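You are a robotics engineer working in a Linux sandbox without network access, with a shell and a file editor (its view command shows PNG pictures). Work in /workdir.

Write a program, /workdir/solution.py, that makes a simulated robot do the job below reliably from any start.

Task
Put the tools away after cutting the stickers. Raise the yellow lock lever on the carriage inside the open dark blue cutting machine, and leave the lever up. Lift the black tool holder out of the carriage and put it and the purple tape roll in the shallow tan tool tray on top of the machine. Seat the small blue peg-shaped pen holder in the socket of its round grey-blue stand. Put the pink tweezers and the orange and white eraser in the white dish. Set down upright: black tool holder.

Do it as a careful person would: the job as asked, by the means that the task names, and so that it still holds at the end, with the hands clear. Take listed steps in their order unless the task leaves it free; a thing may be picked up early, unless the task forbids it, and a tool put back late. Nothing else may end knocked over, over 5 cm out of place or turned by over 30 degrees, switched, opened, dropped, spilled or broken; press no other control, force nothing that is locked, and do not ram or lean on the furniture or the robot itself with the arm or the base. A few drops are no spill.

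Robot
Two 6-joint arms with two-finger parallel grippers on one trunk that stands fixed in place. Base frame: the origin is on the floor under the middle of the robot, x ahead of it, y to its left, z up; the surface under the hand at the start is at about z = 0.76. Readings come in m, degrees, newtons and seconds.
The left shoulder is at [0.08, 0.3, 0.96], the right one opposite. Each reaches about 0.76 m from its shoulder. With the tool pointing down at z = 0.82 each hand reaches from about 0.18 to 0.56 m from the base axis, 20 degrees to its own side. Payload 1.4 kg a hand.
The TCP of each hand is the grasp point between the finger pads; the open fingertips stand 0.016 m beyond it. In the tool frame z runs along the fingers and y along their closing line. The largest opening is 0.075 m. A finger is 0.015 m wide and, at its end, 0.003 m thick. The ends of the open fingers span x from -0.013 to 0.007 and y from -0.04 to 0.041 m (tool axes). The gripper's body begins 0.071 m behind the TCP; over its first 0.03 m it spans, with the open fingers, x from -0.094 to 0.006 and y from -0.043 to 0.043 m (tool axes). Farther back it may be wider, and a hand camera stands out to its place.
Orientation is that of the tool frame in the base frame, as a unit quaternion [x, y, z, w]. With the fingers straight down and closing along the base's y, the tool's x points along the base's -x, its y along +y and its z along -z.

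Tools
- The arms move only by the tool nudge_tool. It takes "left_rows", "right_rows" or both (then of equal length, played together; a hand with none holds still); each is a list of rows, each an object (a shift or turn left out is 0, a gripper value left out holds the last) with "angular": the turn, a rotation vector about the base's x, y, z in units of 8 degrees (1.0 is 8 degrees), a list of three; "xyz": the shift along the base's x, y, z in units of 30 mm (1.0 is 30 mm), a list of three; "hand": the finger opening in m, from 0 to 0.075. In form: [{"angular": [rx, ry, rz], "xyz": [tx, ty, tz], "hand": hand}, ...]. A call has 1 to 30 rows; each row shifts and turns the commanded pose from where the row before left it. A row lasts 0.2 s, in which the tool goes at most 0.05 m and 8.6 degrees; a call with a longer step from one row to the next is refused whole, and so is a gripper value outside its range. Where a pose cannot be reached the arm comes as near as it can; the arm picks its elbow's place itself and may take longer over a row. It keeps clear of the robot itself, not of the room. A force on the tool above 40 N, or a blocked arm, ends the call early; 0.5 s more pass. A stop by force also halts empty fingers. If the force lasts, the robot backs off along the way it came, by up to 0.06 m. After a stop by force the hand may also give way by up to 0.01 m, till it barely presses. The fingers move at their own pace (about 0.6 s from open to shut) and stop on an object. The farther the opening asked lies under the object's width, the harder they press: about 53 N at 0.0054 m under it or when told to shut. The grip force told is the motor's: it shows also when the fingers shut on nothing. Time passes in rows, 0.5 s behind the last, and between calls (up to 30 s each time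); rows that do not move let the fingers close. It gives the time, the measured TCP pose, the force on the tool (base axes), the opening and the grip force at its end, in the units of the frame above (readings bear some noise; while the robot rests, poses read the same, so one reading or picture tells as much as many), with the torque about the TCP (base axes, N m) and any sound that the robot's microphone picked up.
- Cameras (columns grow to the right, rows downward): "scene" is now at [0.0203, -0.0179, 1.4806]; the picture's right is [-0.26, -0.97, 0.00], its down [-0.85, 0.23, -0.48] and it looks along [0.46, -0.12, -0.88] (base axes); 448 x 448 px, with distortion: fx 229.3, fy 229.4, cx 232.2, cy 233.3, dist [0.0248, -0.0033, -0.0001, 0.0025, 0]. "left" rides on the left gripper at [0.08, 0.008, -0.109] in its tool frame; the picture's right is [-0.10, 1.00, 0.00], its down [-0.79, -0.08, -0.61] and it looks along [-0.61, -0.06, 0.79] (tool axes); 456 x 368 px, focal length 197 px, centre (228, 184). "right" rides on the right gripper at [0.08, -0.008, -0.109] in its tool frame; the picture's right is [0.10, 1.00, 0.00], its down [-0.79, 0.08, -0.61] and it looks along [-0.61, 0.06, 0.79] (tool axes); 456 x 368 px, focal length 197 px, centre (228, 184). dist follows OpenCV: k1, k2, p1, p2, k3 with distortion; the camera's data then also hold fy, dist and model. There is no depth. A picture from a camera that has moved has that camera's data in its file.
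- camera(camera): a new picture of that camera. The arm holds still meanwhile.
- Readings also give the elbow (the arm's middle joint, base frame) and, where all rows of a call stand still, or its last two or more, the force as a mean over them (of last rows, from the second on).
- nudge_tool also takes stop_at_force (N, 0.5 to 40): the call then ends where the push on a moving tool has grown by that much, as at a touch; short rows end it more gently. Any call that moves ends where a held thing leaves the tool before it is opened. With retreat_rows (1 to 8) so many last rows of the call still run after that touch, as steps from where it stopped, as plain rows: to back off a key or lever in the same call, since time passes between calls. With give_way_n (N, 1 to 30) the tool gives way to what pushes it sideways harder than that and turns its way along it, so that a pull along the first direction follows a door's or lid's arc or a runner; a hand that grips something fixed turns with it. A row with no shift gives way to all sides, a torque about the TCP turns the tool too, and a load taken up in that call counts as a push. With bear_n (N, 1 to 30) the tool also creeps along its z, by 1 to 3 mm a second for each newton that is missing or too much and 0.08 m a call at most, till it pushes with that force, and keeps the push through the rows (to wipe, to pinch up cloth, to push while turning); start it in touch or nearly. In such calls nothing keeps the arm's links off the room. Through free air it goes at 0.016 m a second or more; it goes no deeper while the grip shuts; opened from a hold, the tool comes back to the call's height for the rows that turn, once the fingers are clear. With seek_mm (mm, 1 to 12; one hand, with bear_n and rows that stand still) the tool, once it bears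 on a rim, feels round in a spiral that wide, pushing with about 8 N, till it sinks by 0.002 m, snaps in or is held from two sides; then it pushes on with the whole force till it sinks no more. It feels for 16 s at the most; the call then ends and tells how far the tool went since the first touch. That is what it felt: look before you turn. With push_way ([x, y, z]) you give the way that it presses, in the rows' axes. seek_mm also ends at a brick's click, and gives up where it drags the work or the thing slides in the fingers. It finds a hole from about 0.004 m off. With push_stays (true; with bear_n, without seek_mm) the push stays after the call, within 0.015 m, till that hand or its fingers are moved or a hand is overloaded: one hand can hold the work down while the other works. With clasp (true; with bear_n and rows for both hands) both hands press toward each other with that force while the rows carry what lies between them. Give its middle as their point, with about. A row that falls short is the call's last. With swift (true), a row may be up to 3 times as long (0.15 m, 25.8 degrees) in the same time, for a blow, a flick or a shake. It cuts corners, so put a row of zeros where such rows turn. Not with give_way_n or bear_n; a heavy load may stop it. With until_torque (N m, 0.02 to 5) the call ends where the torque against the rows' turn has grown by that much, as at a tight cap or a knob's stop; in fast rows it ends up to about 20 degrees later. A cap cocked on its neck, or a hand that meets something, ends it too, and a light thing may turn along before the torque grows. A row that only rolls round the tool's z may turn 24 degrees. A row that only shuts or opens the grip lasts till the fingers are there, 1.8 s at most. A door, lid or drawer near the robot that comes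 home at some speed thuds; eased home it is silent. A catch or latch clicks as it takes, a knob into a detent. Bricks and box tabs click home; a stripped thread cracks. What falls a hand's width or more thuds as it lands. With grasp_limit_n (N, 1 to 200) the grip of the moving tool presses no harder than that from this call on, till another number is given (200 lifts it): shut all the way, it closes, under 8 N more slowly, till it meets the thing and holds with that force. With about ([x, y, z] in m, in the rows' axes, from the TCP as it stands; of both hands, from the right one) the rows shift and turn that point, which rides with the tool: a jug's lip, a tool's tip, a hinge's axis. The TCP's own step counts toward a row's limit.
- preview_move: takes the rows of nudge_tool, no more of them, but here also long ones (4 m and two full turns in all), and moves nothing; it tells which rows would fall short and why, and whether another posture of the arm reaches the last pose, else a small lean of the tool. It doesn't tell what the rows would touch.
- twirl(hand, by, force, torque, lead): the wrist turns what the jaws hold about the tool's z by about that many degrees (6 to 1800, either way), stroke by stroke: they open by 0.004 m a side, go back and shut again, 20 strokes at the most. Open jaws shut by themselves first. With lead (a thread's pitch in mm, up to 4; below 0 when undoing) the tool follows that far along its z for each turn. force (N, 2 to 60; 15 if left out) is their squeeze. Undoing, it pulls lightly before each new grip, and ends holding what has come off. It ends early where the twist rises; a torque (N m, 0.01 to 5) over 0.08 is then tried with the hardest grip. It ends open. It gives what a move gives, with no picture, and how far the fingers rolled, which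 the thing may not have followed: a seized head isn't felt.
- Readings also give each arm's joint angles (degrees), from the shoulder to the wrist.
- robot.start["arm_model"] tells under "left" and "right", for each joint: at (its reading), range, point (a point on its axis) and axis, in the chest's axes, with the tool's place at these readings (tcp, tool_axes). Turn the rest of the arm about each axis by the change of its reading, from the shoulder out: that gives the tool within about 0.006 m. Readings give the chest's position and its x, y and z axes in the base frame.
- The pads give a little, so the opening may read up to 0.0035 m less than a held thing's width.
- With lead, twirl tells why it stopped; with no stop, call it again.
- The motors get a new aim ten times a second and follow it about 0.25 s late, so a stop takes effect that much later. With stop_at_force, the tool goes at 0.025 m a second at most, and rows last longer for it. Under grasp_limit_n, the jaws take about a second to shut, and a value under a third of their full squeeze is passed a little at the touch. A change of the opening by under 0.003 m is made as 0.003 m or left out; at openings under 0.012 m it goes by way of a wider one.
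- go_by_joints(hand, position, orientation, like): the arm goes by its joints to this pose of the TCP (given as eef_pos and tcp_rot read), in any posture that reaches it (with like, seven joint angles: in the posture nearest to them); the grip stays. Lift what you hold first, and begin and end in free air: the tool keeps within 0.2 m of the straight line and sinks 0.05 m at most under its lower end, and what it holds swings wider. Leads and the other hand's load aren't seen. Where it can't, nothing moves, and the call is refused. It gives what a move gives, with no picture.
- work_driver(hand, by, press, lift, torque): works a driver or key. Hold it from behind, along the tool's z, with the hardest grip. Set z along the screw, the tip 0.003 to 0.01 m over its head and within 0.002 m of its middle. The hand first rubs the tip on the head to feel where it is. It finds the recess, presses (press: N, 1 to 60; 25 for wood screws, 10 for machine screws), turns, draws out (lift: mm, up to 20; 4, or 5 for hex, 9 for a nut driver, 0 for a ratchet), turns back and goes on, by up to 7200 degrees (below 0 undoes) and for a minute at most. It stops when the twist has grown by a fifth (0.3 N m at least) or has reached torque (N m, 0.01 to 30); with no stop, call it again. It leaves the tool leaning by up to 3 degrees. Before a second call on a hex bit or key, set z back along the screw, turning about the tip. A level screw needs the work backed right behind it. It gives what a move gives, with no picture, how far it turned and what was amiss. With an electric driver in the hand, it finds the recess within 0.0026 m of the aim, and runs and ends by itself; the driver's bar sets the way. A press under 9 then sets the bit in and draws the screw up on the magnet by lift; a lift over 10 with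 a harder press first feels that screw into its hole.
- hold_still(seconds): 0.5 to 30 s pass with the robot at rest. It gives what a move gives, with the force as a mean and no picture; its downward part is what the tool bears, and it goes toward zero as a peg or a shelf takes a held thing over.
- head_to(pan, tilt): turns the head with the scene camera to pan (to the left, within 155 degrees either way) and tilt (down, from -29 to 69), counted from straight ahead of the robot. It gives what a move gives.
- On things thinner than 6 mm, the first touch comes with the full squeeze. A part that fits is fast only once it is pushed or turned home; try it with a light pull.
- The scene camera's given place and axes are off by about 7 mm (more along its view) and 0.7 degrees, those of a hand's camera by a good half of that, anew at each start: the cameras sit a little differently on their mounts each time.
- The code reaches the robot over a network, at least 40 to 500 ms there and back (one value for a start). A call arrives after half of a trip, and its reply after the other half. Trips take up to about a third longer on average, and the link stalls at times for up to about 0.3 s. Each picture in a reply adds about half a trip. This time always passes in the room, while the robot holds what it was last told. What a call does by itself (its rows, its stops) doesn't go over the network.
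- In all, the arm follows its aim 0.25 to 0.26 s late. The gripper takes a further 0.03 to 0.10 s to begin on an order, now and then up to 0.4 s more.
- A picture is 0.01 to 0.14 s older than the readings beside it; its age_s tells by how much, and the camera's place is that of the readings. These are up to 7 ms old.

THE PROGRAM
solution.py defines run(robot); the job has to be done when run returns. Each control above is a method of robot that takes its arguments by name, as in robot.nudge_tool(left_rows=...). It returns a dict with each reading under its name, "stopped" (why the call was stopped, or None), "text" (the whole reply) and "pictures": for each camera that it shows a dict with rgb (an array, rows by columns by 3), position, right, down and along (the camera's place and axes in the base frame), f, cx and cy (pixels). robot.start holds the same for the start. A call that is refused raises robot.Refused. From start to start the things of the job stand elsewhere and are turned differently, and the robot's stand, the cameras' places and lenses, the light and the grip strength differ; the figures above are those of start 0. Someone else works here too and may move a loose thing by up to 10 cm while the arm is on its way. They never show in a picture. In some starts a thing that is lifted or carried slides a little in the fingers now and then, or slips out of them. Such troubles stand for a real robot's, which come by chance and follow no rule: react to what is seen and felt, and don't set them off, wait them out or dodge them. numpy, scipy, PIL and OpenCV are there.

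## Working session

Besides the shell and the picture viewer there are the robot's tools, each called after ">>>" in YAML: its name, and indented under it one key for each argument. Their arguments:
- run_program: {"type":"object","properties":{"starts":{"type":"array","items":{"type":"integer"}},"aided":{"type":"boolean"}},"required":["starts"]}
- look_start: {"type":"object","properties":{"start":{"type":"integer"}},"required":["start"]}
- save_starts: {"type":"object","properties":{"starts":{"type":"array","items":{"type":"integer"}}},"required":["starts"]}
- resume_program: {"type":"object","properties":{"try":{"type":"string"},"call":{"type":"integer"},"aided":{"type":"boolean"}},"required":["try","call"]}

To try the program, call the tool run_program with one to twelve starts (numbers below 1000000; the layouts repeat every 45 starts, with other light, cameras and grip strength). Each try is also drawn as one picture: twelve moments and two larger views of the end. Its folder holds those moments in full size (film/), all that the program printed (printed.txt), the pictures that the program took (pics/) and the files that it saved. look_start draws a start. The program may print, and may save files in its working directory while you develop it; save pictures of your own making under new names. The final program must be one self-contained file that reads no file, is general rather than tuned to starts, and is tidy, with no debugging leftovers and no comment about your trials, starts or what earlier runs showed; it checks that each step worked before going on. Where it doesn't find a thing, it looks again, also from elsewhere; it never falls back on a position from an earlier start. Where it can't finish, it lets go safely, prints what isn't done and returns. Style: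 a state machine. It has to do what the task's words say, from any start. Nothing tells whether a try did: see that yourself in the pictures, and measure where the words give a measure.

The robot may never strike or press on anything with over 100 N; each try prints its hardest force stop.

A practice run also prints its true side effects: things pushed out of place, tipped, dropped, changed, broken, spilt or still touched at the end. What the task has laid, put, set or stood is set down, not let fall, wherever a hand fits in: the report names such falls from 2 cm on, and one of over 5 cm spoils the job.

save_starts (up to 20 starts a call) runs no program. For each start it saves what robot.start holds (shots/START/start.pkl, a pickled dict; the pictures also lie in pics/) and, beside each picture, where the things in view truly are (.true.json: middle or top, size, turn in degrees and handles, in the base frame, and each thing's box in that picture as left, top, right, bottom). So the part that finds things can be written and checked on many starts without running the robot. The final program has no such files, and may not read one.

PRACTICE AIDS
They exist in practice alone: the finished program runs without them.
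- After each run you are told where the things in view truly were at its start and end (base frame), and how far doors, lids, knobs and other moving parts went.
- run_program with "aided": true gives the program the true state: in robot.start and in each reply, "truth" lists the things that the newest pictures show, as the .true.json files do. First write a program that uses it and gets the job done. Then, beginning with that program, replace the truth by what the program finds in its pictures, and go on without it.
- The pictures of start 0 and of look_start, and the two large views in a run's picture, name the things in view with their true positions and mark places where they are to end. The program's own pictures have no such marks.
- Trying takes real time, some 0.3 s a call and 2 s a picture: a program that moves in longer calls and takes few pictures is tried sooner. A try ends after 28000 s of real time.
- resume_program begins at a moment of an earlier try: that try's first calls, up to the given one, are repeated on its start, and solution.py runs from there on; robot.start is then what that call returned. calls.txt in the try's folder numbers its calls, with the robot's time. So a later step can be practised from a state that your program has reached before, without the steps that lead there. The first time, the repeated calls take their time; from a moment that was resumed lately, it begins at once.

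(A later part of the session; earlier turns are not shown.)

View /workdir/view/a.png

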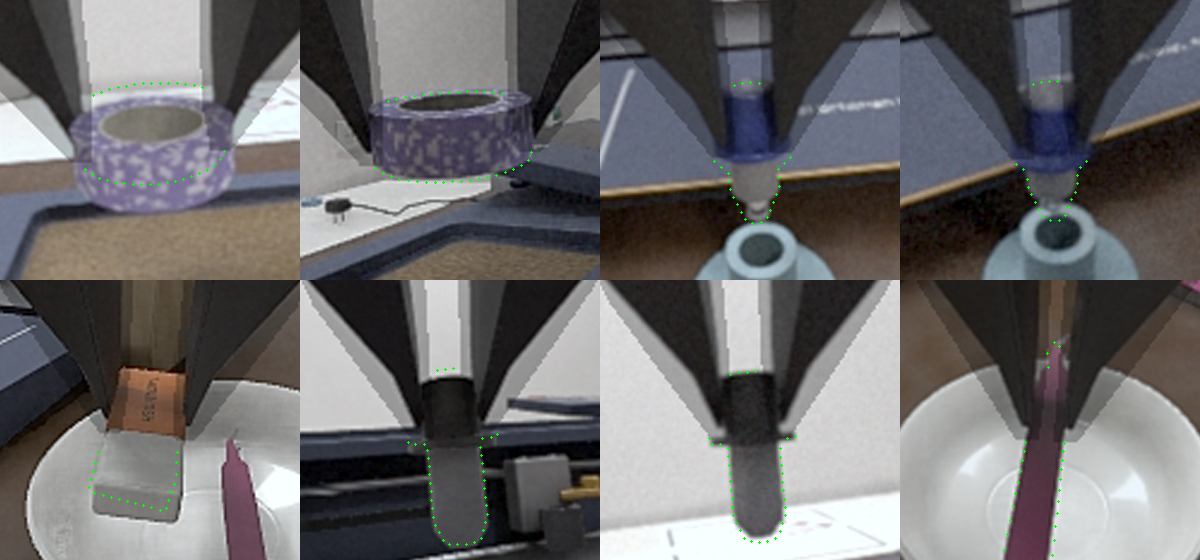

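```bash
cd /workdir && ls && wc -l src/*.py && cat src/p1*.py src/p2*.py
```

```text
dev
pics
runs
shots
solution.py
src
src_bak1
src_bak2
src_bak3
start0
view
   93 src/p1_geometry.py
  241 src/p2_pictures.py
   97 src/p3_models.py
  283 src/p4_arm.py
  208 src/p5_things.py
  308 src/p6_planning.py
  563 src/p7_job.py
 1793 total
from collections import Counter, defaultdict
from contextlib import suppress
from copy import copy
from itertools import product

import cv2
import numpy as np
from scipy.ndimage import gaussian_filter1d
from scipy.spatial.transform import Rotation

MM = 1e-3
DEG = np.pi / 180
UP = np.array([0.0, 0.0, 1.0])


# ---------------------------------------------------------------- geometry
# Poses are 4 x 4 matrices, twists are (turn, shift); both may come in batches.

def unit(vector):
    vector = np.asarray(vector, float)
    return vector / (np.linalg.norm(vector, axis=-1, keepdims=True) + 1e-12)


def turn(vector):
    vector = np.asarray(vector, float)
    return Rotation.from_rotvec(vector.reshape(-1, 3).copy()).as_matrix().reshape(vector.shape + (3,))


def frame(rotation=np.eye(3), origin=np.zeros(3)):
    batch = np.broadcast_shapes(np.shape(rotation)[:-2], np.shape(origin)[:-1])
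    pose = np.zeros(batch + (4, 4))
    pose[..., :3, :3], pose[..., :3, 3], pose[..., 3, 3] = rotation, origin, 1
    return pose


def times(matrix, vector):
    return np.einsum("...ij,...j->...i", matrix, vector)


def inverse(pose):
    back = np.swapaxes(pose[..., :3, :3], -1, -2)
    return frame(back, -times(back, pose[..., :3, 3]))


def apply(pose, points):
    return times(pose[..., :3, :3], np.asarray(points, float)) + pose[..., :3, 3]


def moved(pose, shift):
    return frame(pose[..., :3, :3], pose[..., :3, 3] + shift)


def twisted(pose, twist, pivot=None):
    """The pose turned about the pivot (by default its own origin), then shifted."""
    pivot = pose[..., :3, 3] if pivot is None else pivot
    rotation = turn(twist[..., :3])
    return frame(rotation, pivot - times(rotation, pivot) + twist[..., 3:]) @ pose


def twist_between(start, end):
    rotation = end[..., :3, :3] @ np.swapaxes(start[..., :3, :3], -1, -2)
    vector = Rotation.from_matrix(rotation.reshape(-1, 3, 3)).as_rotvec()
    return np.concatenate([vector.reshape(rotation.shape[:-1]), end[..., :3, 3] - start[..., :3, 3]], -1)


def doubt_of(angle, length):
    """The covariance of a twist, from its spread in degrees and mm (one value or three each)."""
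    return np.diag(np.r_[np.ones(3) * angle * DEG, np.ones(3) * length * MM] ** 2 + 1e-14)


def yawed(heading):
    return turn(np.multiply.outer(heading, UP) * DEG)


def heading_of(pose):
    return np.arctan2(pose[1, 0], pose[0, 0]) / DEG


def aim(heading, lean):
    """Tool axes: the fingers swing from straight down toward the heading (degrees)."""
    return yawed(heading) @ turn(np.multiply.outer(lean, [0, -DEG, 0])) @ np.diag([-1.0, 1.0, -1.0])


def cuboid(xs, ys, zs):
    """The corners of a box, from its extents in mm."""
    return np.array([(x, y, z) for x in xs for y in ys for z in zs]) * MM


def lathe(*rings):
    """Points round a convex turned part, from (radius, height) pairs in mm."""
    angles = np.arange(0, 360, 10) * DEG
    return np.concatenate([np.c_[r * np.cos(angles), r * np.sin(angles), angles * 0 + z]
                           for r, z in rings]) * MM


# ---------------------------------------------------------------- pictures

def colour_cast(rgb):
    """The camera's gain in each colour, from the bright grey parts of a picture."""
    pixels = np.asarray(rgb, float).reshape(-1, 3) + 1
    light = pixels.mean(1)
    grey = (pixels.max(1) < 250) & (np.ptp(pixels, axis=1) < 0.25 * light)
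    if grey.sum() < 500:
        return np.ones(3)
    grey &= light >= np.percentile(light[grey], 60)
    return np.median(pixels[grey] / light[grey, None], axis=0)


def sample(image, pixels):
    flat = pixels.reshape(-1, 2).astype(np.float32)
    grid = np.r_[flat, np.zeros((1024 - len(flat) % 1024, 2), np.float32)].reshape(-1, 1024, 2)
    values = cv2.remap(image, grid, None, cv2.INTER_LINEAR, borderMode=cv2.BORDER_REPLICATE)
    depth = image.shape[2:]
    return values.reshape(-1, *depth)[:len(flat)].reshape(pixels.shape[:-1] + depth)


class Picture:
    """A picture as three layers (light, red - green, blue - green), with its camera."""

    def __init__(self, shot, cast):
        rgb = (np.asarray(shot["rgb"]) / cast).astype(np.float32)
        self.layers = np.dstack([rgb.mean(2), rgb[..., 0] - rgb[..., 1], rgb[..., 2] - rgb[..., 1]])
        axes = Rotation.from_matrix(np.c_[shot["right"], shot["down"], shot["along"]])
        self.pose = frame(axes.as_matrix(), shot["position"])
        self.focal = np.array([shot["f"], shot.get("fy", shot["f"])])
        self.centre = np.array([shot["cx"], shot["cy"]]) - 0.5
        self.distortion = np.array(shot.get("dist", np.zeros(5)), float)
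        self.blind = np.zeros(rgb.shape[:2], bool)
        self.sure = True

    def pixels(self, points, camera):
        """Where points fall, given the camera's pose in their frame; far off if behind it."""
        local = (points - camera[:3, 3]) @ camera[:3, :3]
        flat = np.clip(local[..., :2] / np.maximum(local[..., 2:], 1e-4), -3, 3)
        if self.distortion.any():
            k1, k2, p1, p2, k3 = self.distortion
            x, y = np.moveaxis(np.clip(flat, -1.6, 1.6), -1, 0)
            r = x * x + y * y
            radial = 1 + r * (k1 + r * (k2 + r * k3))
            flat = np.stack([x * radial + 2 * p1 * x * y + p2 * (r + 2 * x * x),
                             y * radial + 2 * p2 * x * y + p1 * (r + 2 * y * y)], -1)
        return flat * self.focal + self.centre

    def hits(self, pixel, height):
        """Where the ray through a pixel meets a level plane."""
        flat = cv2.undistortPoints(np.float64([[(pixel - self.centre) / self.focal]]), np.eye(3), self.distortion)
        ray = self.pose[:3, :3] @ np.r_[flat.ravel(), 1]
        distance = (height - self.pose[2, 3]) / (ray[2] or 1e-9)
        return self.pose[:3, 3] + ray * (distance if distance > 0 else 1e3)

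    def shows(self, pixels, border=3):
        size = np.array(self.blind.shape[::-1])
        inside = ((pixels > border) & (pixels < size - 1 - border)).all(-1)
        index = np.where(inside[..., None], pixels + 0.5, 0).astype(int)
        return inside & ~self.blind[index[..., 1], index[..., 0]]

    def covered(self, parts, camera, margin=0, window=np.s_[0:, 0:]):
        """The pixels (of a window) that convex parts cover."""
        mask = np.zeros(self.blind[window].shape, np.uint8)
        for part in parts:
            part = part[apply(inverse(camera), part)[:, 2] > 0.01]
            if len(part) > 2:
                pixels = self.pixels(part, camera) - [window[1].start, window[0].start]
                cv2.fillConvexPoly(mask, cv2.convexHull(np.round(pixels * 8).astype(np.int32)), 1, shift=3)
        return cv2.dilate(mask, np.ones((2 * margin + 1,) * 2, np.uint8)) > 0

    def without(self, parts):
        """A copy that is blind where convex parts lie."""
        rest = copy(self)
        rest.blind = self.blind | self.covered(parts, self.pose, 2)
        return rest


class Edges:
    """Straight edges of a body, each with the contrast expected across it.

    A row holds both ends in mm, the contrast in the three layers, and 1 for a
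    thin line or 0 for a step. The blocks are boxes that may hide the edges.
    """

    def __init__(self, rows, blocks=()):
        rows = np.array(rows, float)
        self.start, self.end = rows[:, :3] * MM, rows[:, 3:6] * MM
        self.contrast, self.thin = rows[:, 6:9], rows[:, 9] > 0
        self.blocks = np.reshape(blocks, (-1, 2, 3)) * MM

    def samples(self, picture, camera, gap):
        """Visible points about a gap (pixels) apart: edge numbers, places, normals in the picture."""
        points = np.linspace(self.start, self.end, 120, axis=1)
        pixels = picture.pixels(points, camera)
        steps = np.gradient(pixels, axis=1)
        keep = picture.shows(pixels, 4)
        run = np.cumsum(np.linalg.norm(steps, axis=2) * keep, axis=1)
        keep &= np.diff((run / gap + 0.5).astype(int), axis=1, prepend=0) > 0
        edge, place = np.nonzero(keep)
        rays = points[edge, place] - camera[:3, 3]
        bounds = (self.blocks[:, :, None] - camera[:3, 3]) / np.where(rays == 0, 1e-9, rays)
        enter, leave = bounds.min(1).max(-1), bounds.max(1).min(-1)
        hidden = (enter < leave) & (leave > 0) & ((1 - enter) * np.linalg.norm(rays, axis=1) > 4 * MM)
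        edge, place = edge[~hidden.any(0)], place[~hidden.any(0)]
        normals = unit(steps[edge, place])[:, ::-1] * [-1, 1]
        return edge, points[edge, place], normals, self.contrast[edge], self.thin[edge]


class Outline:
    """The outline of a thing made of convex parts, each with its contrast to what lies behind."""

    def __init__(self, parts, contrasts):
        self.parts, self.contrasts = parts, np.array(contrasts, float)

    def samples(self, picture, camera, gap):
        found, hulls = [], []
        for number, part in enumerate(self.parts):
            pixels = picture.pixels(part, camera).astype(np.float32)
            ring = cv2.convexHull(pixels, returnPoints=False)[:, 0]
            hulls.append(pixels[ring])
            ring = np.r_[ring, ring[0]]
            steps = np.diff(pixels[ring], axis=0)
            run = np.r_[0, np.cumsum(np.linalg.norm(steps, axis=1))]
            for length in np.arange(gap / 4, run[-1], max(gap / 2, run[-1] / 50)):
                i = np.searchsorted(run, length) - 1
                share = (length - run[i]) / (run[i + 1] - run[i])
                point = part[ring[i]] + share * (part[ring[i + 1]] - part[ring[i]])
                found.append((number, *point, -steps[i, 1], steps[i, 0]))
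        found = np.reshape(found, (-1, 6))
        pixels = picture.pixels(found[:, 1:4], camera)
        keep = picture.shows(pixels)
        for number, hull in enumerate(hulls):
            depth = np.array([cv2.pointPolygonTest(hull, tuple(p), True) for p in pixels])
            keep &= (found[:, 0] == number) | (depth < -0.7)
        found = found[keep]
        contrasts, points, inward = self.contrasts[found[:, 0].astype(int)], found[:, 1:4], unit(found[:, 4:])
        sector = (np.arctan2(*inward.T) / (45 * DEG) + 4).astype(int)
        # A colour bleeds beyond its outline by a third of a pixel.
        bleeding = 0.3 * (contrasts[:, 0] == 0) * apply(inverse(camera), points)[:, 2] / picture.focal[0]
        points = points - bleeding[:, None] * inward @ camera[:3, :2].T
        return sector, points, inward, contrasts, np.zeros(len(found), bool)


def contrast_profiles(picture, pixels, normals, thin, reach):
    """The contrast in each layer, and the brightness, at half-pixel steps across edges."""
    offsets = np.arange(-reach - 4, reach + 4.01, 0.5)
    along = np.linspace(-2, 2, 5)[:, None] * (normals[:, ::-1] * [1, -1])[:, None, None]
    grid = pixels[:, None, None] + offsets[:, None, None] * normals[:, None, None] + along
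    profile = sample(picture.layers, grid).mean(2)
    step = 4.5 * gaussian_filter1d(profile, 1.8, axis=1, order=1)
    line = -14 * gaussian_filter1d(profile, 2.6, axis=1, order=2, truncate=6)
    light = gaussian_filter1d(profile[..., 0], 5, axis=1) + 15
    return offsets, np.where(thin[:, None, None], line, step), light


def find_edges(body, picture, camera, reach):
    """Searches across the body's edges for the contrast that they should have."""
    edge, points, normals, contrast, thin = body.samples(picture, camera, 7)
    pixels = picture.pixels(points, camera)
    if not len(edge):
        return edge, points, pixels, normals, thin
    offsets, profile, light = contrast_profiles(picture, pixels, normals, thin, reach)
    response = np.einsum("nok,nk->no", profile, contrast) / (contrast ** 2).sum(1)[:, None]
    before, peak, after = response[:, :-2], response[:, 1:-1], response[:, 2:]
    offsets, strength = offsets[1:-1], peak / light[:, 1:-1]
    fits = (peak > before) & (peak >= after) & (strength > 0.35) & (abs(offsets) <= reach)
    merit = fits * np.minimum(strength, 1) * np.exp(-0.5 * (offsets / reach) ** 2)
    exact = offsets + 0.25 * (before - after) / np.minimum(before - 2 * peak + after, -1e-6)
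    best = np.arange(len(edge)), merit.argmax(1)
    return edge, points, pixels + exact[best][:, None] * normals, normals, fits[best]


class Match:
    """A camera pose in a body's frame, refined until the body's edges lie on the picture's.

    The pose is sought as a twist from the guess about the pivot; doubt is that
    twist's covariance. The score is the share of the visible edges that was found.
    """

    def __init__(self, body, picture, guess, doubt, pivot, twist=np.zeros(6), reaches=(5, 3, 2, 2)):
        self.twist, self.score, self.count = twist, 0.0, 0
        self.camera = twisted(guess, twist, pivot)
        trust = np.linalg.inv(doubt)
        for reach in reaches:
            edge, points, seen, normals, found = find_edges(body, picture, self.camera, reach)
            if found.sum() < 8:
                return
            edge, points, seen, normals = edge[found], points[found], seen[found], normals[found]

            def misses(trial):
                return ((picture.pixels(points, twisted(guess, trial, pivot)) - seen) * normals).sum(1)

            for _ in range(3):
                miss = misses(self.twist)
                slope = np.array([misses(self.twist + d) - miss for d in np.eye(6) * 1e-5]).T / 1e-5
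                weight = 1 / (0.4 ** 2 * (1 + np.bincount(edge)[edge] / 8) * (1 + (4 * miss / reach) ** 2))
                self.information = slope.T @ (weight[:, None] * slope)
                self.twist = self.twist - np.linalg.solve(self.information + trust,
                                                          slope.T @ (weight * miss) + trust @ self.twist)
            self.camera = twisted(guess, self.twist, pivot)
        self.count = int((abs(misses(self.twist)) < 1.2).sum())
        self.score = self.count / len(found)


def rough_twists(body, picture, guess, doubt, pivot):
    """A few distinct twists that lay the edges roughly right, by a shrinking random search."""
    edge, points, normals, contrast, thin = body.samples(picture, guess, 14)
    if len(edge) < 8:
        return []
    random = np.random.default_rng(0)
    scale = np.linalg.cholesky(doubt).T
    weight = np.bincount(edge)[edge] ** -0.5
    contrast = contrast / (contrast ** 2).sum(1)[:, None]
    trials = np.r_[np.zeros((1, 6)), random.normal(size=(3000, 6))]
    for blur, step in ((2.5, 0.3), (1.8, 0.15), (1.2, 0.07), (1.0, 0)):
        twists = trials @ scale
        turned = np.einsum("kji,knj->kni", turn(twists[:, :3]), points - pivot - twists[:, None, 3:])
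        pixels = picture.pixels(turned + pivot, guess)
        layers = cv2.GaussianBlur(picture.layers, (0, 0), blur)
        before, on, after = (sample(layers, pixels + s * (1.3 * blur + 0.5) * normals) for s in (-1, 0, 1))
        seen = np.where(thin[:, None], (2 * on - before - after) * 0.8 * blur, (after - before) * 1.1)
        response = (seen * contrast).sum(2) / ((before + on + after)[..., 0] / 3 + 15)
        merit = (np.clip(response, -0.3, 0.9) * picture.shows(pixels)) @ weight / weight.sum()
        trials = trials[np.argsort(0.003 * (trials ** 2).sum(1) - merit)]
        if step:
            trials = np.r_[trials[:60], np.repeat(trials[:60], 20, 0) + step * random.normal(size=(1200, 6))]
    distinct = []
    for trial in trials[:400]:
        if len(distinct) < 4 and all(abs(trial - other).max() > 0.4 for other in distinct):
            distinct.append(trial)
    return [trial @ scale for trial in distinct]


def search(body, picture, guess, doubt, pivot):
    """The best match of a body that may lie many pixels from where it is expected."""
    twists = rough_twists(body, picture, guess, doubt, pivot) or [np.zeros(6)]
    return max((Match(body, picture, guess, doubt, pivot, twist) for twist in twists),
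               key=lambda match: match.score * match.count)
```

```bash
cd /workdir && cat src/p3*.py src/p4*.py
```

```text
# ---------------------------------------------------------------- the machine and the hand
# All places are in the machine's frame: x into the machine from the axis of the
# carriage's sleeve, y to the left from its middle, z up from the floor.

TABLE = 0.76
TABLE_EDGE = -0.38
COVER_TOP = 0.7955
TRAY_FLOOR = 0.886
SLEEVE = np.array([0.0, 0.010, 0.804])
LEVER_PIVOT = np.array([0.013, -0.0045, 0.0])
LEVER_OPEN = 75
WRIST = np.array([-0.044, 0.0, -0.165])

MACHINE = Edges([
    (-65.6, 225, 795.7, -65.6, -225, 795.7, 0.87, -0.08, 0.19, 0),        # cover, hinge side
    (-202.7, 208, 795, -202.7, -208, 795, 0.79, 0.19, -0.34, 1),          # cover, orange strip
    (-195, 229.1, 795.5, -78, 229.1, 795.5, 0.3, -0.14, 0.21, 0),         # cover, ends
    (-78, -228.8, 795.5, -195, -228.8, 795.5, 0.3, -0.14, 0.21, 0),
    (-181, 173.2, 795.8, -79, 173.2, 795.8, 0.53, 0, -0.03, 1),           # cover, white lines
    (-181, -172.7, 795.8, -79, -172.7, 795.8, 0.53, 0, -0.03, 1),
    (-42.7, 215, 792, -42.7, -215, 792, -0.94, 0.03, -0.04, 0),           # bed
    (28.4, 150, 805.2, 28.4, -150, 805.2, 1.09, -0.02, 0.02, 1),          # feed rod
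    (13.3, 210, 876, 13.3, -210, 876, -0.55, 0.04, -0.13, 0),             # housing, lip
    (22.8, 210, 893.2, 22.8, -20, 893.2, -0.79, 0.04, -0.09, 0),          # housing, top
    (14.1, 230.8, 806, 14.1, 230.8, 872, -0.43, -0.09, 0.14, 0),          # side panels
    (14.1, -229.9, 872, 14.1, -229.9, 806, -0.62, -0.09, 0.17, 0),
    (22, 231.6, 894, 112, 231.6, 894, -0.32, -0.09, 0.18, 0),
    (107.5, 192, 887, 107.5, 8, 887, 0.65, 0.12, -0.17, 0),               # tray, back
    (-29, 182, 801.7, -29, 222, 801.7, 0.6, -0.02, 0.02, 0),              # mat guides
    (-29, -222, 801.7, -29, -182, 801.7, 0.6, -0.02, 0.02, 0),
    (23.3, -45, 905.2, 23.3, -215, 905.2, -0.82, 0.04, -0.07, 0),         # control panel
], blocks=[
    (-13, -12, 800, 13, 24, 853), (17, -16, 818, 36, 35, 866), (17, -228, 879, 34, 228, 891),
    (-29, 233, 760, 120, 266, 891), (-29, -266, 760, 120, -233, 891), (-54, 233, 760, 0, 266, 834),
    (-54, -266, 760, 0, -233, 834), (27, -222, 897, 116, -32, 904),
])

MACHINE_PARTS = [cuboid((-203, -60), (-229, 229), (785, 796)),
                 np.r_[cuboid((-65, 140), (-266, 266), (760, 840)), cuboid((-40, 140), (-266, 266), [895])],
                 cuboid((22, 125), (-225, -28), (895, 927))]


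def finger_edges(opening):
    """The outline of both fingers in the tool frame, as the hand's camera sees it."""
    rows = []
    for start, end, contrast in (((-42.4, 1.7, -25.4), (-10.9, -0.2, 9.6), -1),
                                 ((7.2, 18.1, -40.8), (6.6, 4.5, -5.9), 1),
                                 ((6.8, 4.5, 0.6), (6.9, 1.6, 14.4), 1)):
        start, end = np.array([start, end]) + [0, opening / MM / 2, 0]
        rows.append((*start, *end, contrast, 0, 0, 0))
        rows.append((*end * [1, -1, 1], *start * [1, -1, 1], contrast, 0, 0, 0))
    return Edges(rows)


def hand_parts(opening):
    """The gripper's body and its two fingers as convex parts in the tool frame."""
    sections = (((-10, 7), (0, 2), [16]), ((-22, 7), (0, 5), [-4]),
                ((-52, 7), (0, 20), [-42]), ((-70, 7), (0, 24), [-70]))
    finger = np.concatenate([cuboid(*section) for section in sections]) + [0, opening / 2, 0]
    return [cuboid((-94, 8), (-47, 47), (-85, -69)), finger, finger * [1, -1, 1]]


def top_view(picture, camera, height, xs, ys):
    """The picture laid on a level plane: its layers, and where they are valid."""
    pixels = picture.pixels(np.stack([*np.meshgrid(xs, ys, indexing="ij"),
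                                      np.full((len(xs), len(ys)), height)], -1), camera)
    return sample(cv2.GaussianBlur(picture.layers, (0, 0), 0.7), pixels), picture.shows(pixels, 0)


def tints(layers):
    """Light, and the red and blue tints relative to it."""
    light = layers[..., 0]
    return light, layers[..., 1] / (light + 10), layers[..., 2] / (light + 10)


def find_machine(picture):
    """The robot's base in the machine's frame, found by the blue cover; None if it isn't seen."""
    grid = np.arange(-1.1, 1.1, 0.01)
    candidates = []
    for heading in range(-90, 91, 3):
        base = frame(yawed(-heading))
        layers, valid = top_view(picture, base @ picture.pose, COVER_TOP, grid, grid)
        light, red, blue = tints(layers)
        cover = (valid & (blue > 0.1) & (red < 0.02) & (light > 25)).astype(np.float32)
        merit = cv2.blur(cover, (45, 13)) * 2.5 - cv2.blur(cover, (51, 19)) * 2.5 * 0.9
        row, column = np.unravel_index(merit.argmax(), merit.shape)
        candidates.append((merit.max(), heading, moved(base, [-0.134 - grid[row], -grid[column], 0])))
    middle = np.array([-0.08, 0.0, 0.82])
    for _, _, base in sorted(candidates, reverse=True)[:4]:
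        match = search(MACHINE, picture, base @ picture.pose, doubt_of((1, 1, 2.5), 12), middle)
        if match.score > 0.5 and match.count > 60:
            base = match.camera @ inverse(picture.pose)
            level = yawed(heading_of(base))
            return frame(level, (middle - level @ apply(inverse(base), middle)) * [1, 1, 0])
    return None


# ---------------------------------------------------------------- the arms

class Setback(Exception):
    """A step did not go as planned."""


class Arm:
    """One arm, steered by where its hand truly is in the machine's frame.

    The joint readings are off by some degrees. A Kalman filter learns those errors
    from the hand camera's views of the machine: six joint offsets, a twist of the
    hand, a shift of the shoulder, and six joint plays that fade as the arm moves on.
    """

    JOINTS = [0, 1, 3, 4, 5, 6]
    FRICTION = np.array([0.22, 0.9, 0.6, 0.5, 0.3, 0.35]) * DEG
    LASTING = np.r_[np.array([0.8, 0.4, 0.4, 2.2, 1.6, 2.6, 0.25, 0.25, 0.25]) * DEG,
                    np.array([0.7, 0.7, 0.7, 12, 12, 3]) * MM]
    PLAY = np.array([0.16, 0.1, 0.15, 0.15, 0.2, 0.15]) * DEG

    def __init__(self, robot, side):
        self.robot, self.side = robot, side
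        self.sign = 1 if side == "left" else -1
        model = robot.start["arm_model"][side]
        self.chest = frame(np.array(robot.start["chest axes"]).T, robot.start["chest position"])
        self.zero = np.radians(model["at"])[self.JOINTS]
        self.limits = np.radians(model["range"])[self.JOINTS].T
        self.axes = unit(model["axis"])[self.JOINTS]
        self.hubs = np.array(model["point"])[self.JOINTS]
        self.tool = frame(Rotation.from_matrix(np.array(model["tool_axes"]).T).as_matrix(), model["tcp"])
        self.base = np.eye(4)
        self.errors = np.zeros(21)
        self.doubt = np.diag(np.r_[self.LASTING, self.PLAY] ** 2)
        self.lag = np.array([-self.FRICTION, self.FRICTION])
        self.take_readings(robot.start)
        self.command = self.seen_at = self.angles
        self.mount = inverse(self.read_pose) @ Picture(robot.start["pictures"][side], 1).pose
        self.cast = np.ones(3)
        self.load = None
        self.oriented = self.stopped = False

    # kinematics

    def chain(self, angles, base):
        """The tool's pose by the readings, its twist for each joint, and the joints' places."""
        pose, axes, hubs = frame(origin=np.zeros(angles.shape[:-1] + (3,))) @ base @ self.chest, [], []
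        rotations = turn(self.axes * (angles - self.zero)[..., None])
        links = frame(rotations, self.hubs - times(rotations, self.hubs))
        for joint in range(6):
            axes.append(times(pose[..., :3, :3], self.axes[joint]))
            hubs.append(apply(pose, self.hubs[joint]))
            pose = pose @ links[..., joint, :, :]
        pose, axes, hubs = pose @ self.tool, np.stack(axes, -2), np.stack(hubs, -2)
        swing = np.cross(axes, pose[..., None, :3, 3] - hubs)
        return pose, np.swapaxes(np.concatenate([axes, swing], -1), -1, -2), hubs

    def as_read(self, angles):
        return self.chain(angles, np.eye(4))[:2]

    def as_true(self, angles):
        """The tool's estimated true pose, its twist for each joint, and for each error."""
        pose, jacobian, hubs = self.chain(angles, self.base)
        effect = np.zeros(angles.shape[:-1] + (6, 21))
        effect[..., :6] = jacobian
        effect[..., :3, 6:9] = effect[..., 3:, 9:12] = pose[..., :3, :3]
        effect[..., 3:, 12:15] = np.eye(3)
        effect[..., 15:] = jacobian * self.fading(angles)[..., None, None]
        overhang = apply(pose, [-0.03, 0, -0.125])[..., None, :] - hubs[..., 3:5, :]
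        sag = 0.12 * np.einsum("...ij,...ji->...j", jacobian[..., :3, 3:5], np.cross(UP, overhang))
        return twisted(pose, effect @ self.errors + times(jacobian[..., 3:5], sag)), jacobian, effect

    def fading(self, angles):
        return np.exp(-np.linalg.norm(angles - self.seen_at, axis=-1) / (25 * DEG))

    def solve(self, poses, start=None, model=None, margin=2 * DEG, lever=0.2):
        """Joint angles for poses, and whether they reach them. The lever weighs turns against shifts."""
        angles = np.broadcast_to(self.angles if start is None else start, poses.shape[:-2] + (6,))
        low, high = self.limits + [[margin], [-margin]]
        weight = np.array([lever, lever, lever, 1, 1, 1])
        for _ in range(25):
            pose, jacobian = (model or self.as_true)(angles)[:2]
            miss, jacobian = twist_between(pose, poses) * weight, jacobian * weight[:, None]
            if abs(miss).max() < 1e-5:
                break
            pull = times(np.swapaxes(jacobian, -1, -2), miss)
            free = np.where(pull > 0, angles < high, angles > low)
            jacobian = jacobian * free[..., None, :]
            normal = np.swapaxes(jacobian, -1, -2) @ jacobian
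            damping = 2e-5 + 0.2 * np.linalg.norm(miss, axis=-1)[..., None, None] ** 2
            step = np.linalg.solve(normal + damping * np.eye(6), (pull * free)[..., None])[..., 0]
            angles = np.clip(angles + step / np.maximum(1, abs(step).max(-1, keepdims=True) / 0.4), low, high)
        return angles, np.linalg.norm(miss, axis=-1) < 0.5 * MM

    def reach(self, poses, start=None):
        """Joint angles for poses; where one is just out of reach, the tool's lean gives way."""
        angles, reached = self.solve(poses, start)
        if not reached.all():
            angles = self.solve(poses, angles, lever=0.03)[0]
            miss = twist_between(self.as_true(angles)[0], poses)
            trace("  stretch", abs(miss.reshape(-1, 6)).max(0) * ([1 / DEG] * 3 + [1e3] * 3))  # dev
            if abs(miss[..., :3]).max() > 12 * DEG or abs(miss[..., 3:]).max() > 4 * MM:
                raise Setback(f"the {self.side} arm can't reach there")
        return angles

    def facing(self, poses):
        """An easy posture turned toward each pose, to start solving from."""
        x, y, _ = np.moveaxis(apply(inverse(self.base @ self.chest) @ poses, WRIST) - self.hubs[0], -1, 0)
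        return self.zero + np.multiply.outer(np.arctan2(y, x) * self.axes[0, 2] - self.zero[0], np.eye(6)[0])

    def strain(self, angles):
        """A cost that grows near the joints' limits and near a stretched or singular posture."""
        margins = np.minimum(angles - self.limits[0], self.limits[1] - angles)
        jacobian = self.as_read(angles)[1] * np.array([0.2, 0.2, 0.2, 1, 1, 1])[:, None]
        weakest = np.linalg.svd(jacobian, compute_uv=False)[..., -1]
        return 5 * np.exp(-margins / (6 * DEG)).sum(-1) + (0.04 / (weakest + 1e-3)) ** 2

    @property
    def shoulder(self):
        return apply(self.base @ self.chest, self.hubs[0] + (self.hubs[1] - self.hubs[0]) * UP)

    @property
    def pose(self):
        return self.as_true(self.angles)[0]

    def take_readings(self, reply):
        side = self.side
        rotation = Rotation.from_quat(reply[side + "_tcp_rot"]).as_matrix()
        self.read_pose = frame(rotation, reply[side + "_eef_pos"])
        read = np.radians(reply[side + "_joint angles"])[self.JOINTS]
        self.angles = self.solve(self.read_pose, read, self.as_read, -5 * DEG)[0]
        self.opening = reply[side + "_gripper_width"]

    # seeing

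    def picture(self):
        picture = Picture(self.robot.camera(camera=self.side)["pictures"][self.side], self.cast)
        picture.blind = picture.covered(hand_parts(self.opening), self.mount, 3)
        return picture

    def calibrate_camera(self):
        """Finds the camera's place on the hand from the open fingers against a light background."""
        shot = self.robot.camera(camera=self.side)["pictures"][self.side]
        self.cast = colour_cast(shot["rgb"])
        match = search(finger_edges(self.opening), Picture(shot, self.cast), self.mount,
                       doubt_of(0.3, 4), self.mount[:3, 3])
        if match.score > 0.8:
            self.mount = match.camera
        return match.score > 0.8

    def take_bearings(self, picture):
        """Corrects the hand's pose by the machine's edges in the picture; tells if they were found."""
        keep = np.r_[np.ones(15), np.full(6, self.fading(self.angles))]
        self.errors, self.seen_at = self.errors * keep, self.angles
        self.doubt = self.doubt * np.outer(keep, keep) + np.diag(
            np.r_[0.03 * self.LASTING, self.PLAY * np.sqrt(1.1 - keep[15:] ** 2)] ** 2)
        pose, _, effect = self.as_true(self.angles)
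        doubt = effect @ self.doubt @ effect.T
        match = Match(MACHINE, picture, pose @ self.mount, doubt, pose[:3, 3])
        if match.score < 0.8 or np.trace(doubt[:3, :3]) > DEG ** 2:
            match = search(MACHINE, picture, pose @ self.mount, doubt * 1.5, pose[:3, 3])
        self.last_match = match  # dev
        if match.score < 0.6 or match.count * match.score ** 2 < 25:
            return False
        gain = self.doubt @ effect.T @ np.linalg.inv(doubt)
        left = np.linalg.inv(np.linalg.inv(doubt) + match.information)
        self.errors = self.errors + gain @ match.twist
        self.doubt = self.doubt - gain @ (doubt - left) @ gain.T
        return True

    def look(self):
        """A picture with the camera's true pose in the machine's frame."""
        picture = self.picture()
        if self.load:
            picture.blind |= picture.covered(self.load.kind.parts, inverse(self.load.pose) @ self.mount, 4)
        before = self.pose  # dev
        picture.sure = self.take_bearings(picture)
        trace("  look", self.side, picture.sure, "%.2f" % self.last_match.score, self.last_match.count, fmt(before, self.pose))  # dev
        self.oriented |= picture.sure
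        picture.pose = self.pose @ self.mount
        note_look(self, picture)  # dev
        return picture

    # moving

    def nudge(self, rows, **options):
        reply = self.robot.nudge_tool(**{self.side + "_rows": rows}, **options)
        self.take_readings(reply)
        note_move(self)  # dev
        if reply["stopped"]:
            self.stopped = True
            raise Setback(f"the {self.side} arm was stopped: {reply['stopped']}")
        return reply

    def follow(self, path, learn=True):
        """Goes through joint angles, one a row, leading each joint by what its friction takes."""
        joints = np.arange(6)
        lead, anchor, commands = self.command - self.angles, self.angles, [self.command]
        for angles in path:
            moving, way = abs(angles - anchor) > 0.08 * DEG, (angles > anchor).astype(int)
            lead = np.where(moving, self.lag[way, joints], np.clip(lead, *(0.8 * self.lag)))
            anchor = np.where(moving, angles, anchor)
            commands.append(anchor + lead)
        poses, rows = self.as_read(np.array(commands))[0], []
        for step in twist_between(poses[:-1], poses[1:]):
            parts = 1 + int(max(np.linalg.norm(step[:3]) / (8.3 * DEG), np.linalg.norm(step[3:]) / 0.048))
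            rows += [{"angular": (step[:3] / parts / (8 * DEG)).tolist(),
                      "xyz": (step[3:] / parts / 0.03).tolist()}] * parts
        start = self.angles
        for first in range(0, len(rows), 30):
            self.nudge(rows[first:first + 30])
        self.command = commands[-1]
        if learn:
            way = (lead > self.lag.mean(0)).astype(int)
            behind = self.command - self.angles - self.lag[way, joints]
            sliding = (abs(self.angles - start) > 0.15 * DEG) & (abs(lead - self.lag[way, joints]) < 1e-9)
            self.lag[way, joints] += 0.5 * sliding * np.clip(behind, -self.FRICTION / 2, self.FRICTION / 2)

    def glide(self, *poses, speed=0.08, learn=True):
        """Goes along straight lines through poses, easing in and out."""
        corners = np.array([self.pose, *poses])
        steps = twist_between(corners[:-1], corners[1:])
        lengths = np.maximum(np.linalg.norm(steps[:, 3:], axis=1), 0.2 * np.linalg.norm(steps[:, :3], axis=1))
        run = np.r_[0, np.cumsum(lengths + 1e-9)]
        place = np.interp(eased(run[-1] / speed) * run[-1], run, np.arange(len(run)))
        leg = np.minimum(place.astype(int), len(steps) - 1)
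        self.follow(self.reach(twisted(corners[leg], steps[leg] * (place - leg)[:, None])), learn)

    def settle(self, pose, tolerance=1 * MM):
        """Corrects the last millimetres in free air."""
        for _ in range(3):
            if np.linalg.norm(pose[:3, 3] - self.pose[:3, 3]) > tolerance:
                self.glide(pose, speed=0.02)

    def sink(self, pose, tolerance):
        """Goes down slowly to the pose; tells if nothing kept the hand above it."""
        self.glide(pose, speed=0.012, learn=False)
        trace("  sink", fmt(pose, self.pose))  # dev
        return self.pose[2, 3] - pose[2, 3] < tolerance

    def touch_down(self, pose, beyond):
        """Sinks to the pose, and at most that much farther, until something bears the hand."""
        for depth in np.arange(2 * MM, beyond + MM, 3 * MM):
            if not self.sink(moved(pose, -depth * UP), 3.5 * MM):
                break

    def swing(self, *postures):
        """Goes through joint angles at an even pace."""
        corners = np.array([self.angles, *postures])
        pace = np.array([3.0, 3.0, 2.5, 1.6, 1.6, 1.6])
        run = np.r_[0, np.cumsum((abs(np.diff(corners, axis=0)) * pace).max(1) + 1e-9)]
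        times_of = eased(run[-1] * 1.2) * run[-1]
        self.follow(np.array([np.interp(times_of, run, column) for column in corners.T]).T)

    def relax(self):
        """Takes all lead out of the command, so that the hand stays put when contact changes."""
        step = twist_between(*self.as_read(np.array([self.command, self.angles]))[0])
        self.command = self.angles
        self.nudge([{"angular": (step[:3] / (16 * DEG)).tolist(), "xyz": (step[3:] / 0.06).tolist()}] * 2)

    def reset_command(self):
        """Makes the command known again after a stop."""
        if self.stopped:
            self.command, self.stopped = self.angles, False
            self.take_readings(self.robot.go_by_joints(
                hand=self.side, position=self.read_pose[:3, 3].tolist(),
                orientation=Rotation.from_matrix(self.read_pose[:3, :3]).as_quat().tolist(),
                like=np.insert(np.degrees(self.angles), 2, 0).tolist()))
            trace("  reset", np.degrees(self.angles - self.command))  # dev

    def holds(self):
        return self.load is not None and self.load.grip.fits(self.opening)

    def fingers(self, opening, force=200):
        self.nudge([{"hand": float(opening)}, {}], grasp_limit_n=force)


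def eased(seconds):
    """The share of a move that is done after each row."""
    count = int(np.ceil(seconds * 1.3 / 0.2)) + 1
    speed = np.minimum(1, np.minimum(np.arange(count) + 1, (count - np.arange(count)) * 0.6) / max(1, count / 4))
    return np.cumsum(speed) / speed.sum()
```

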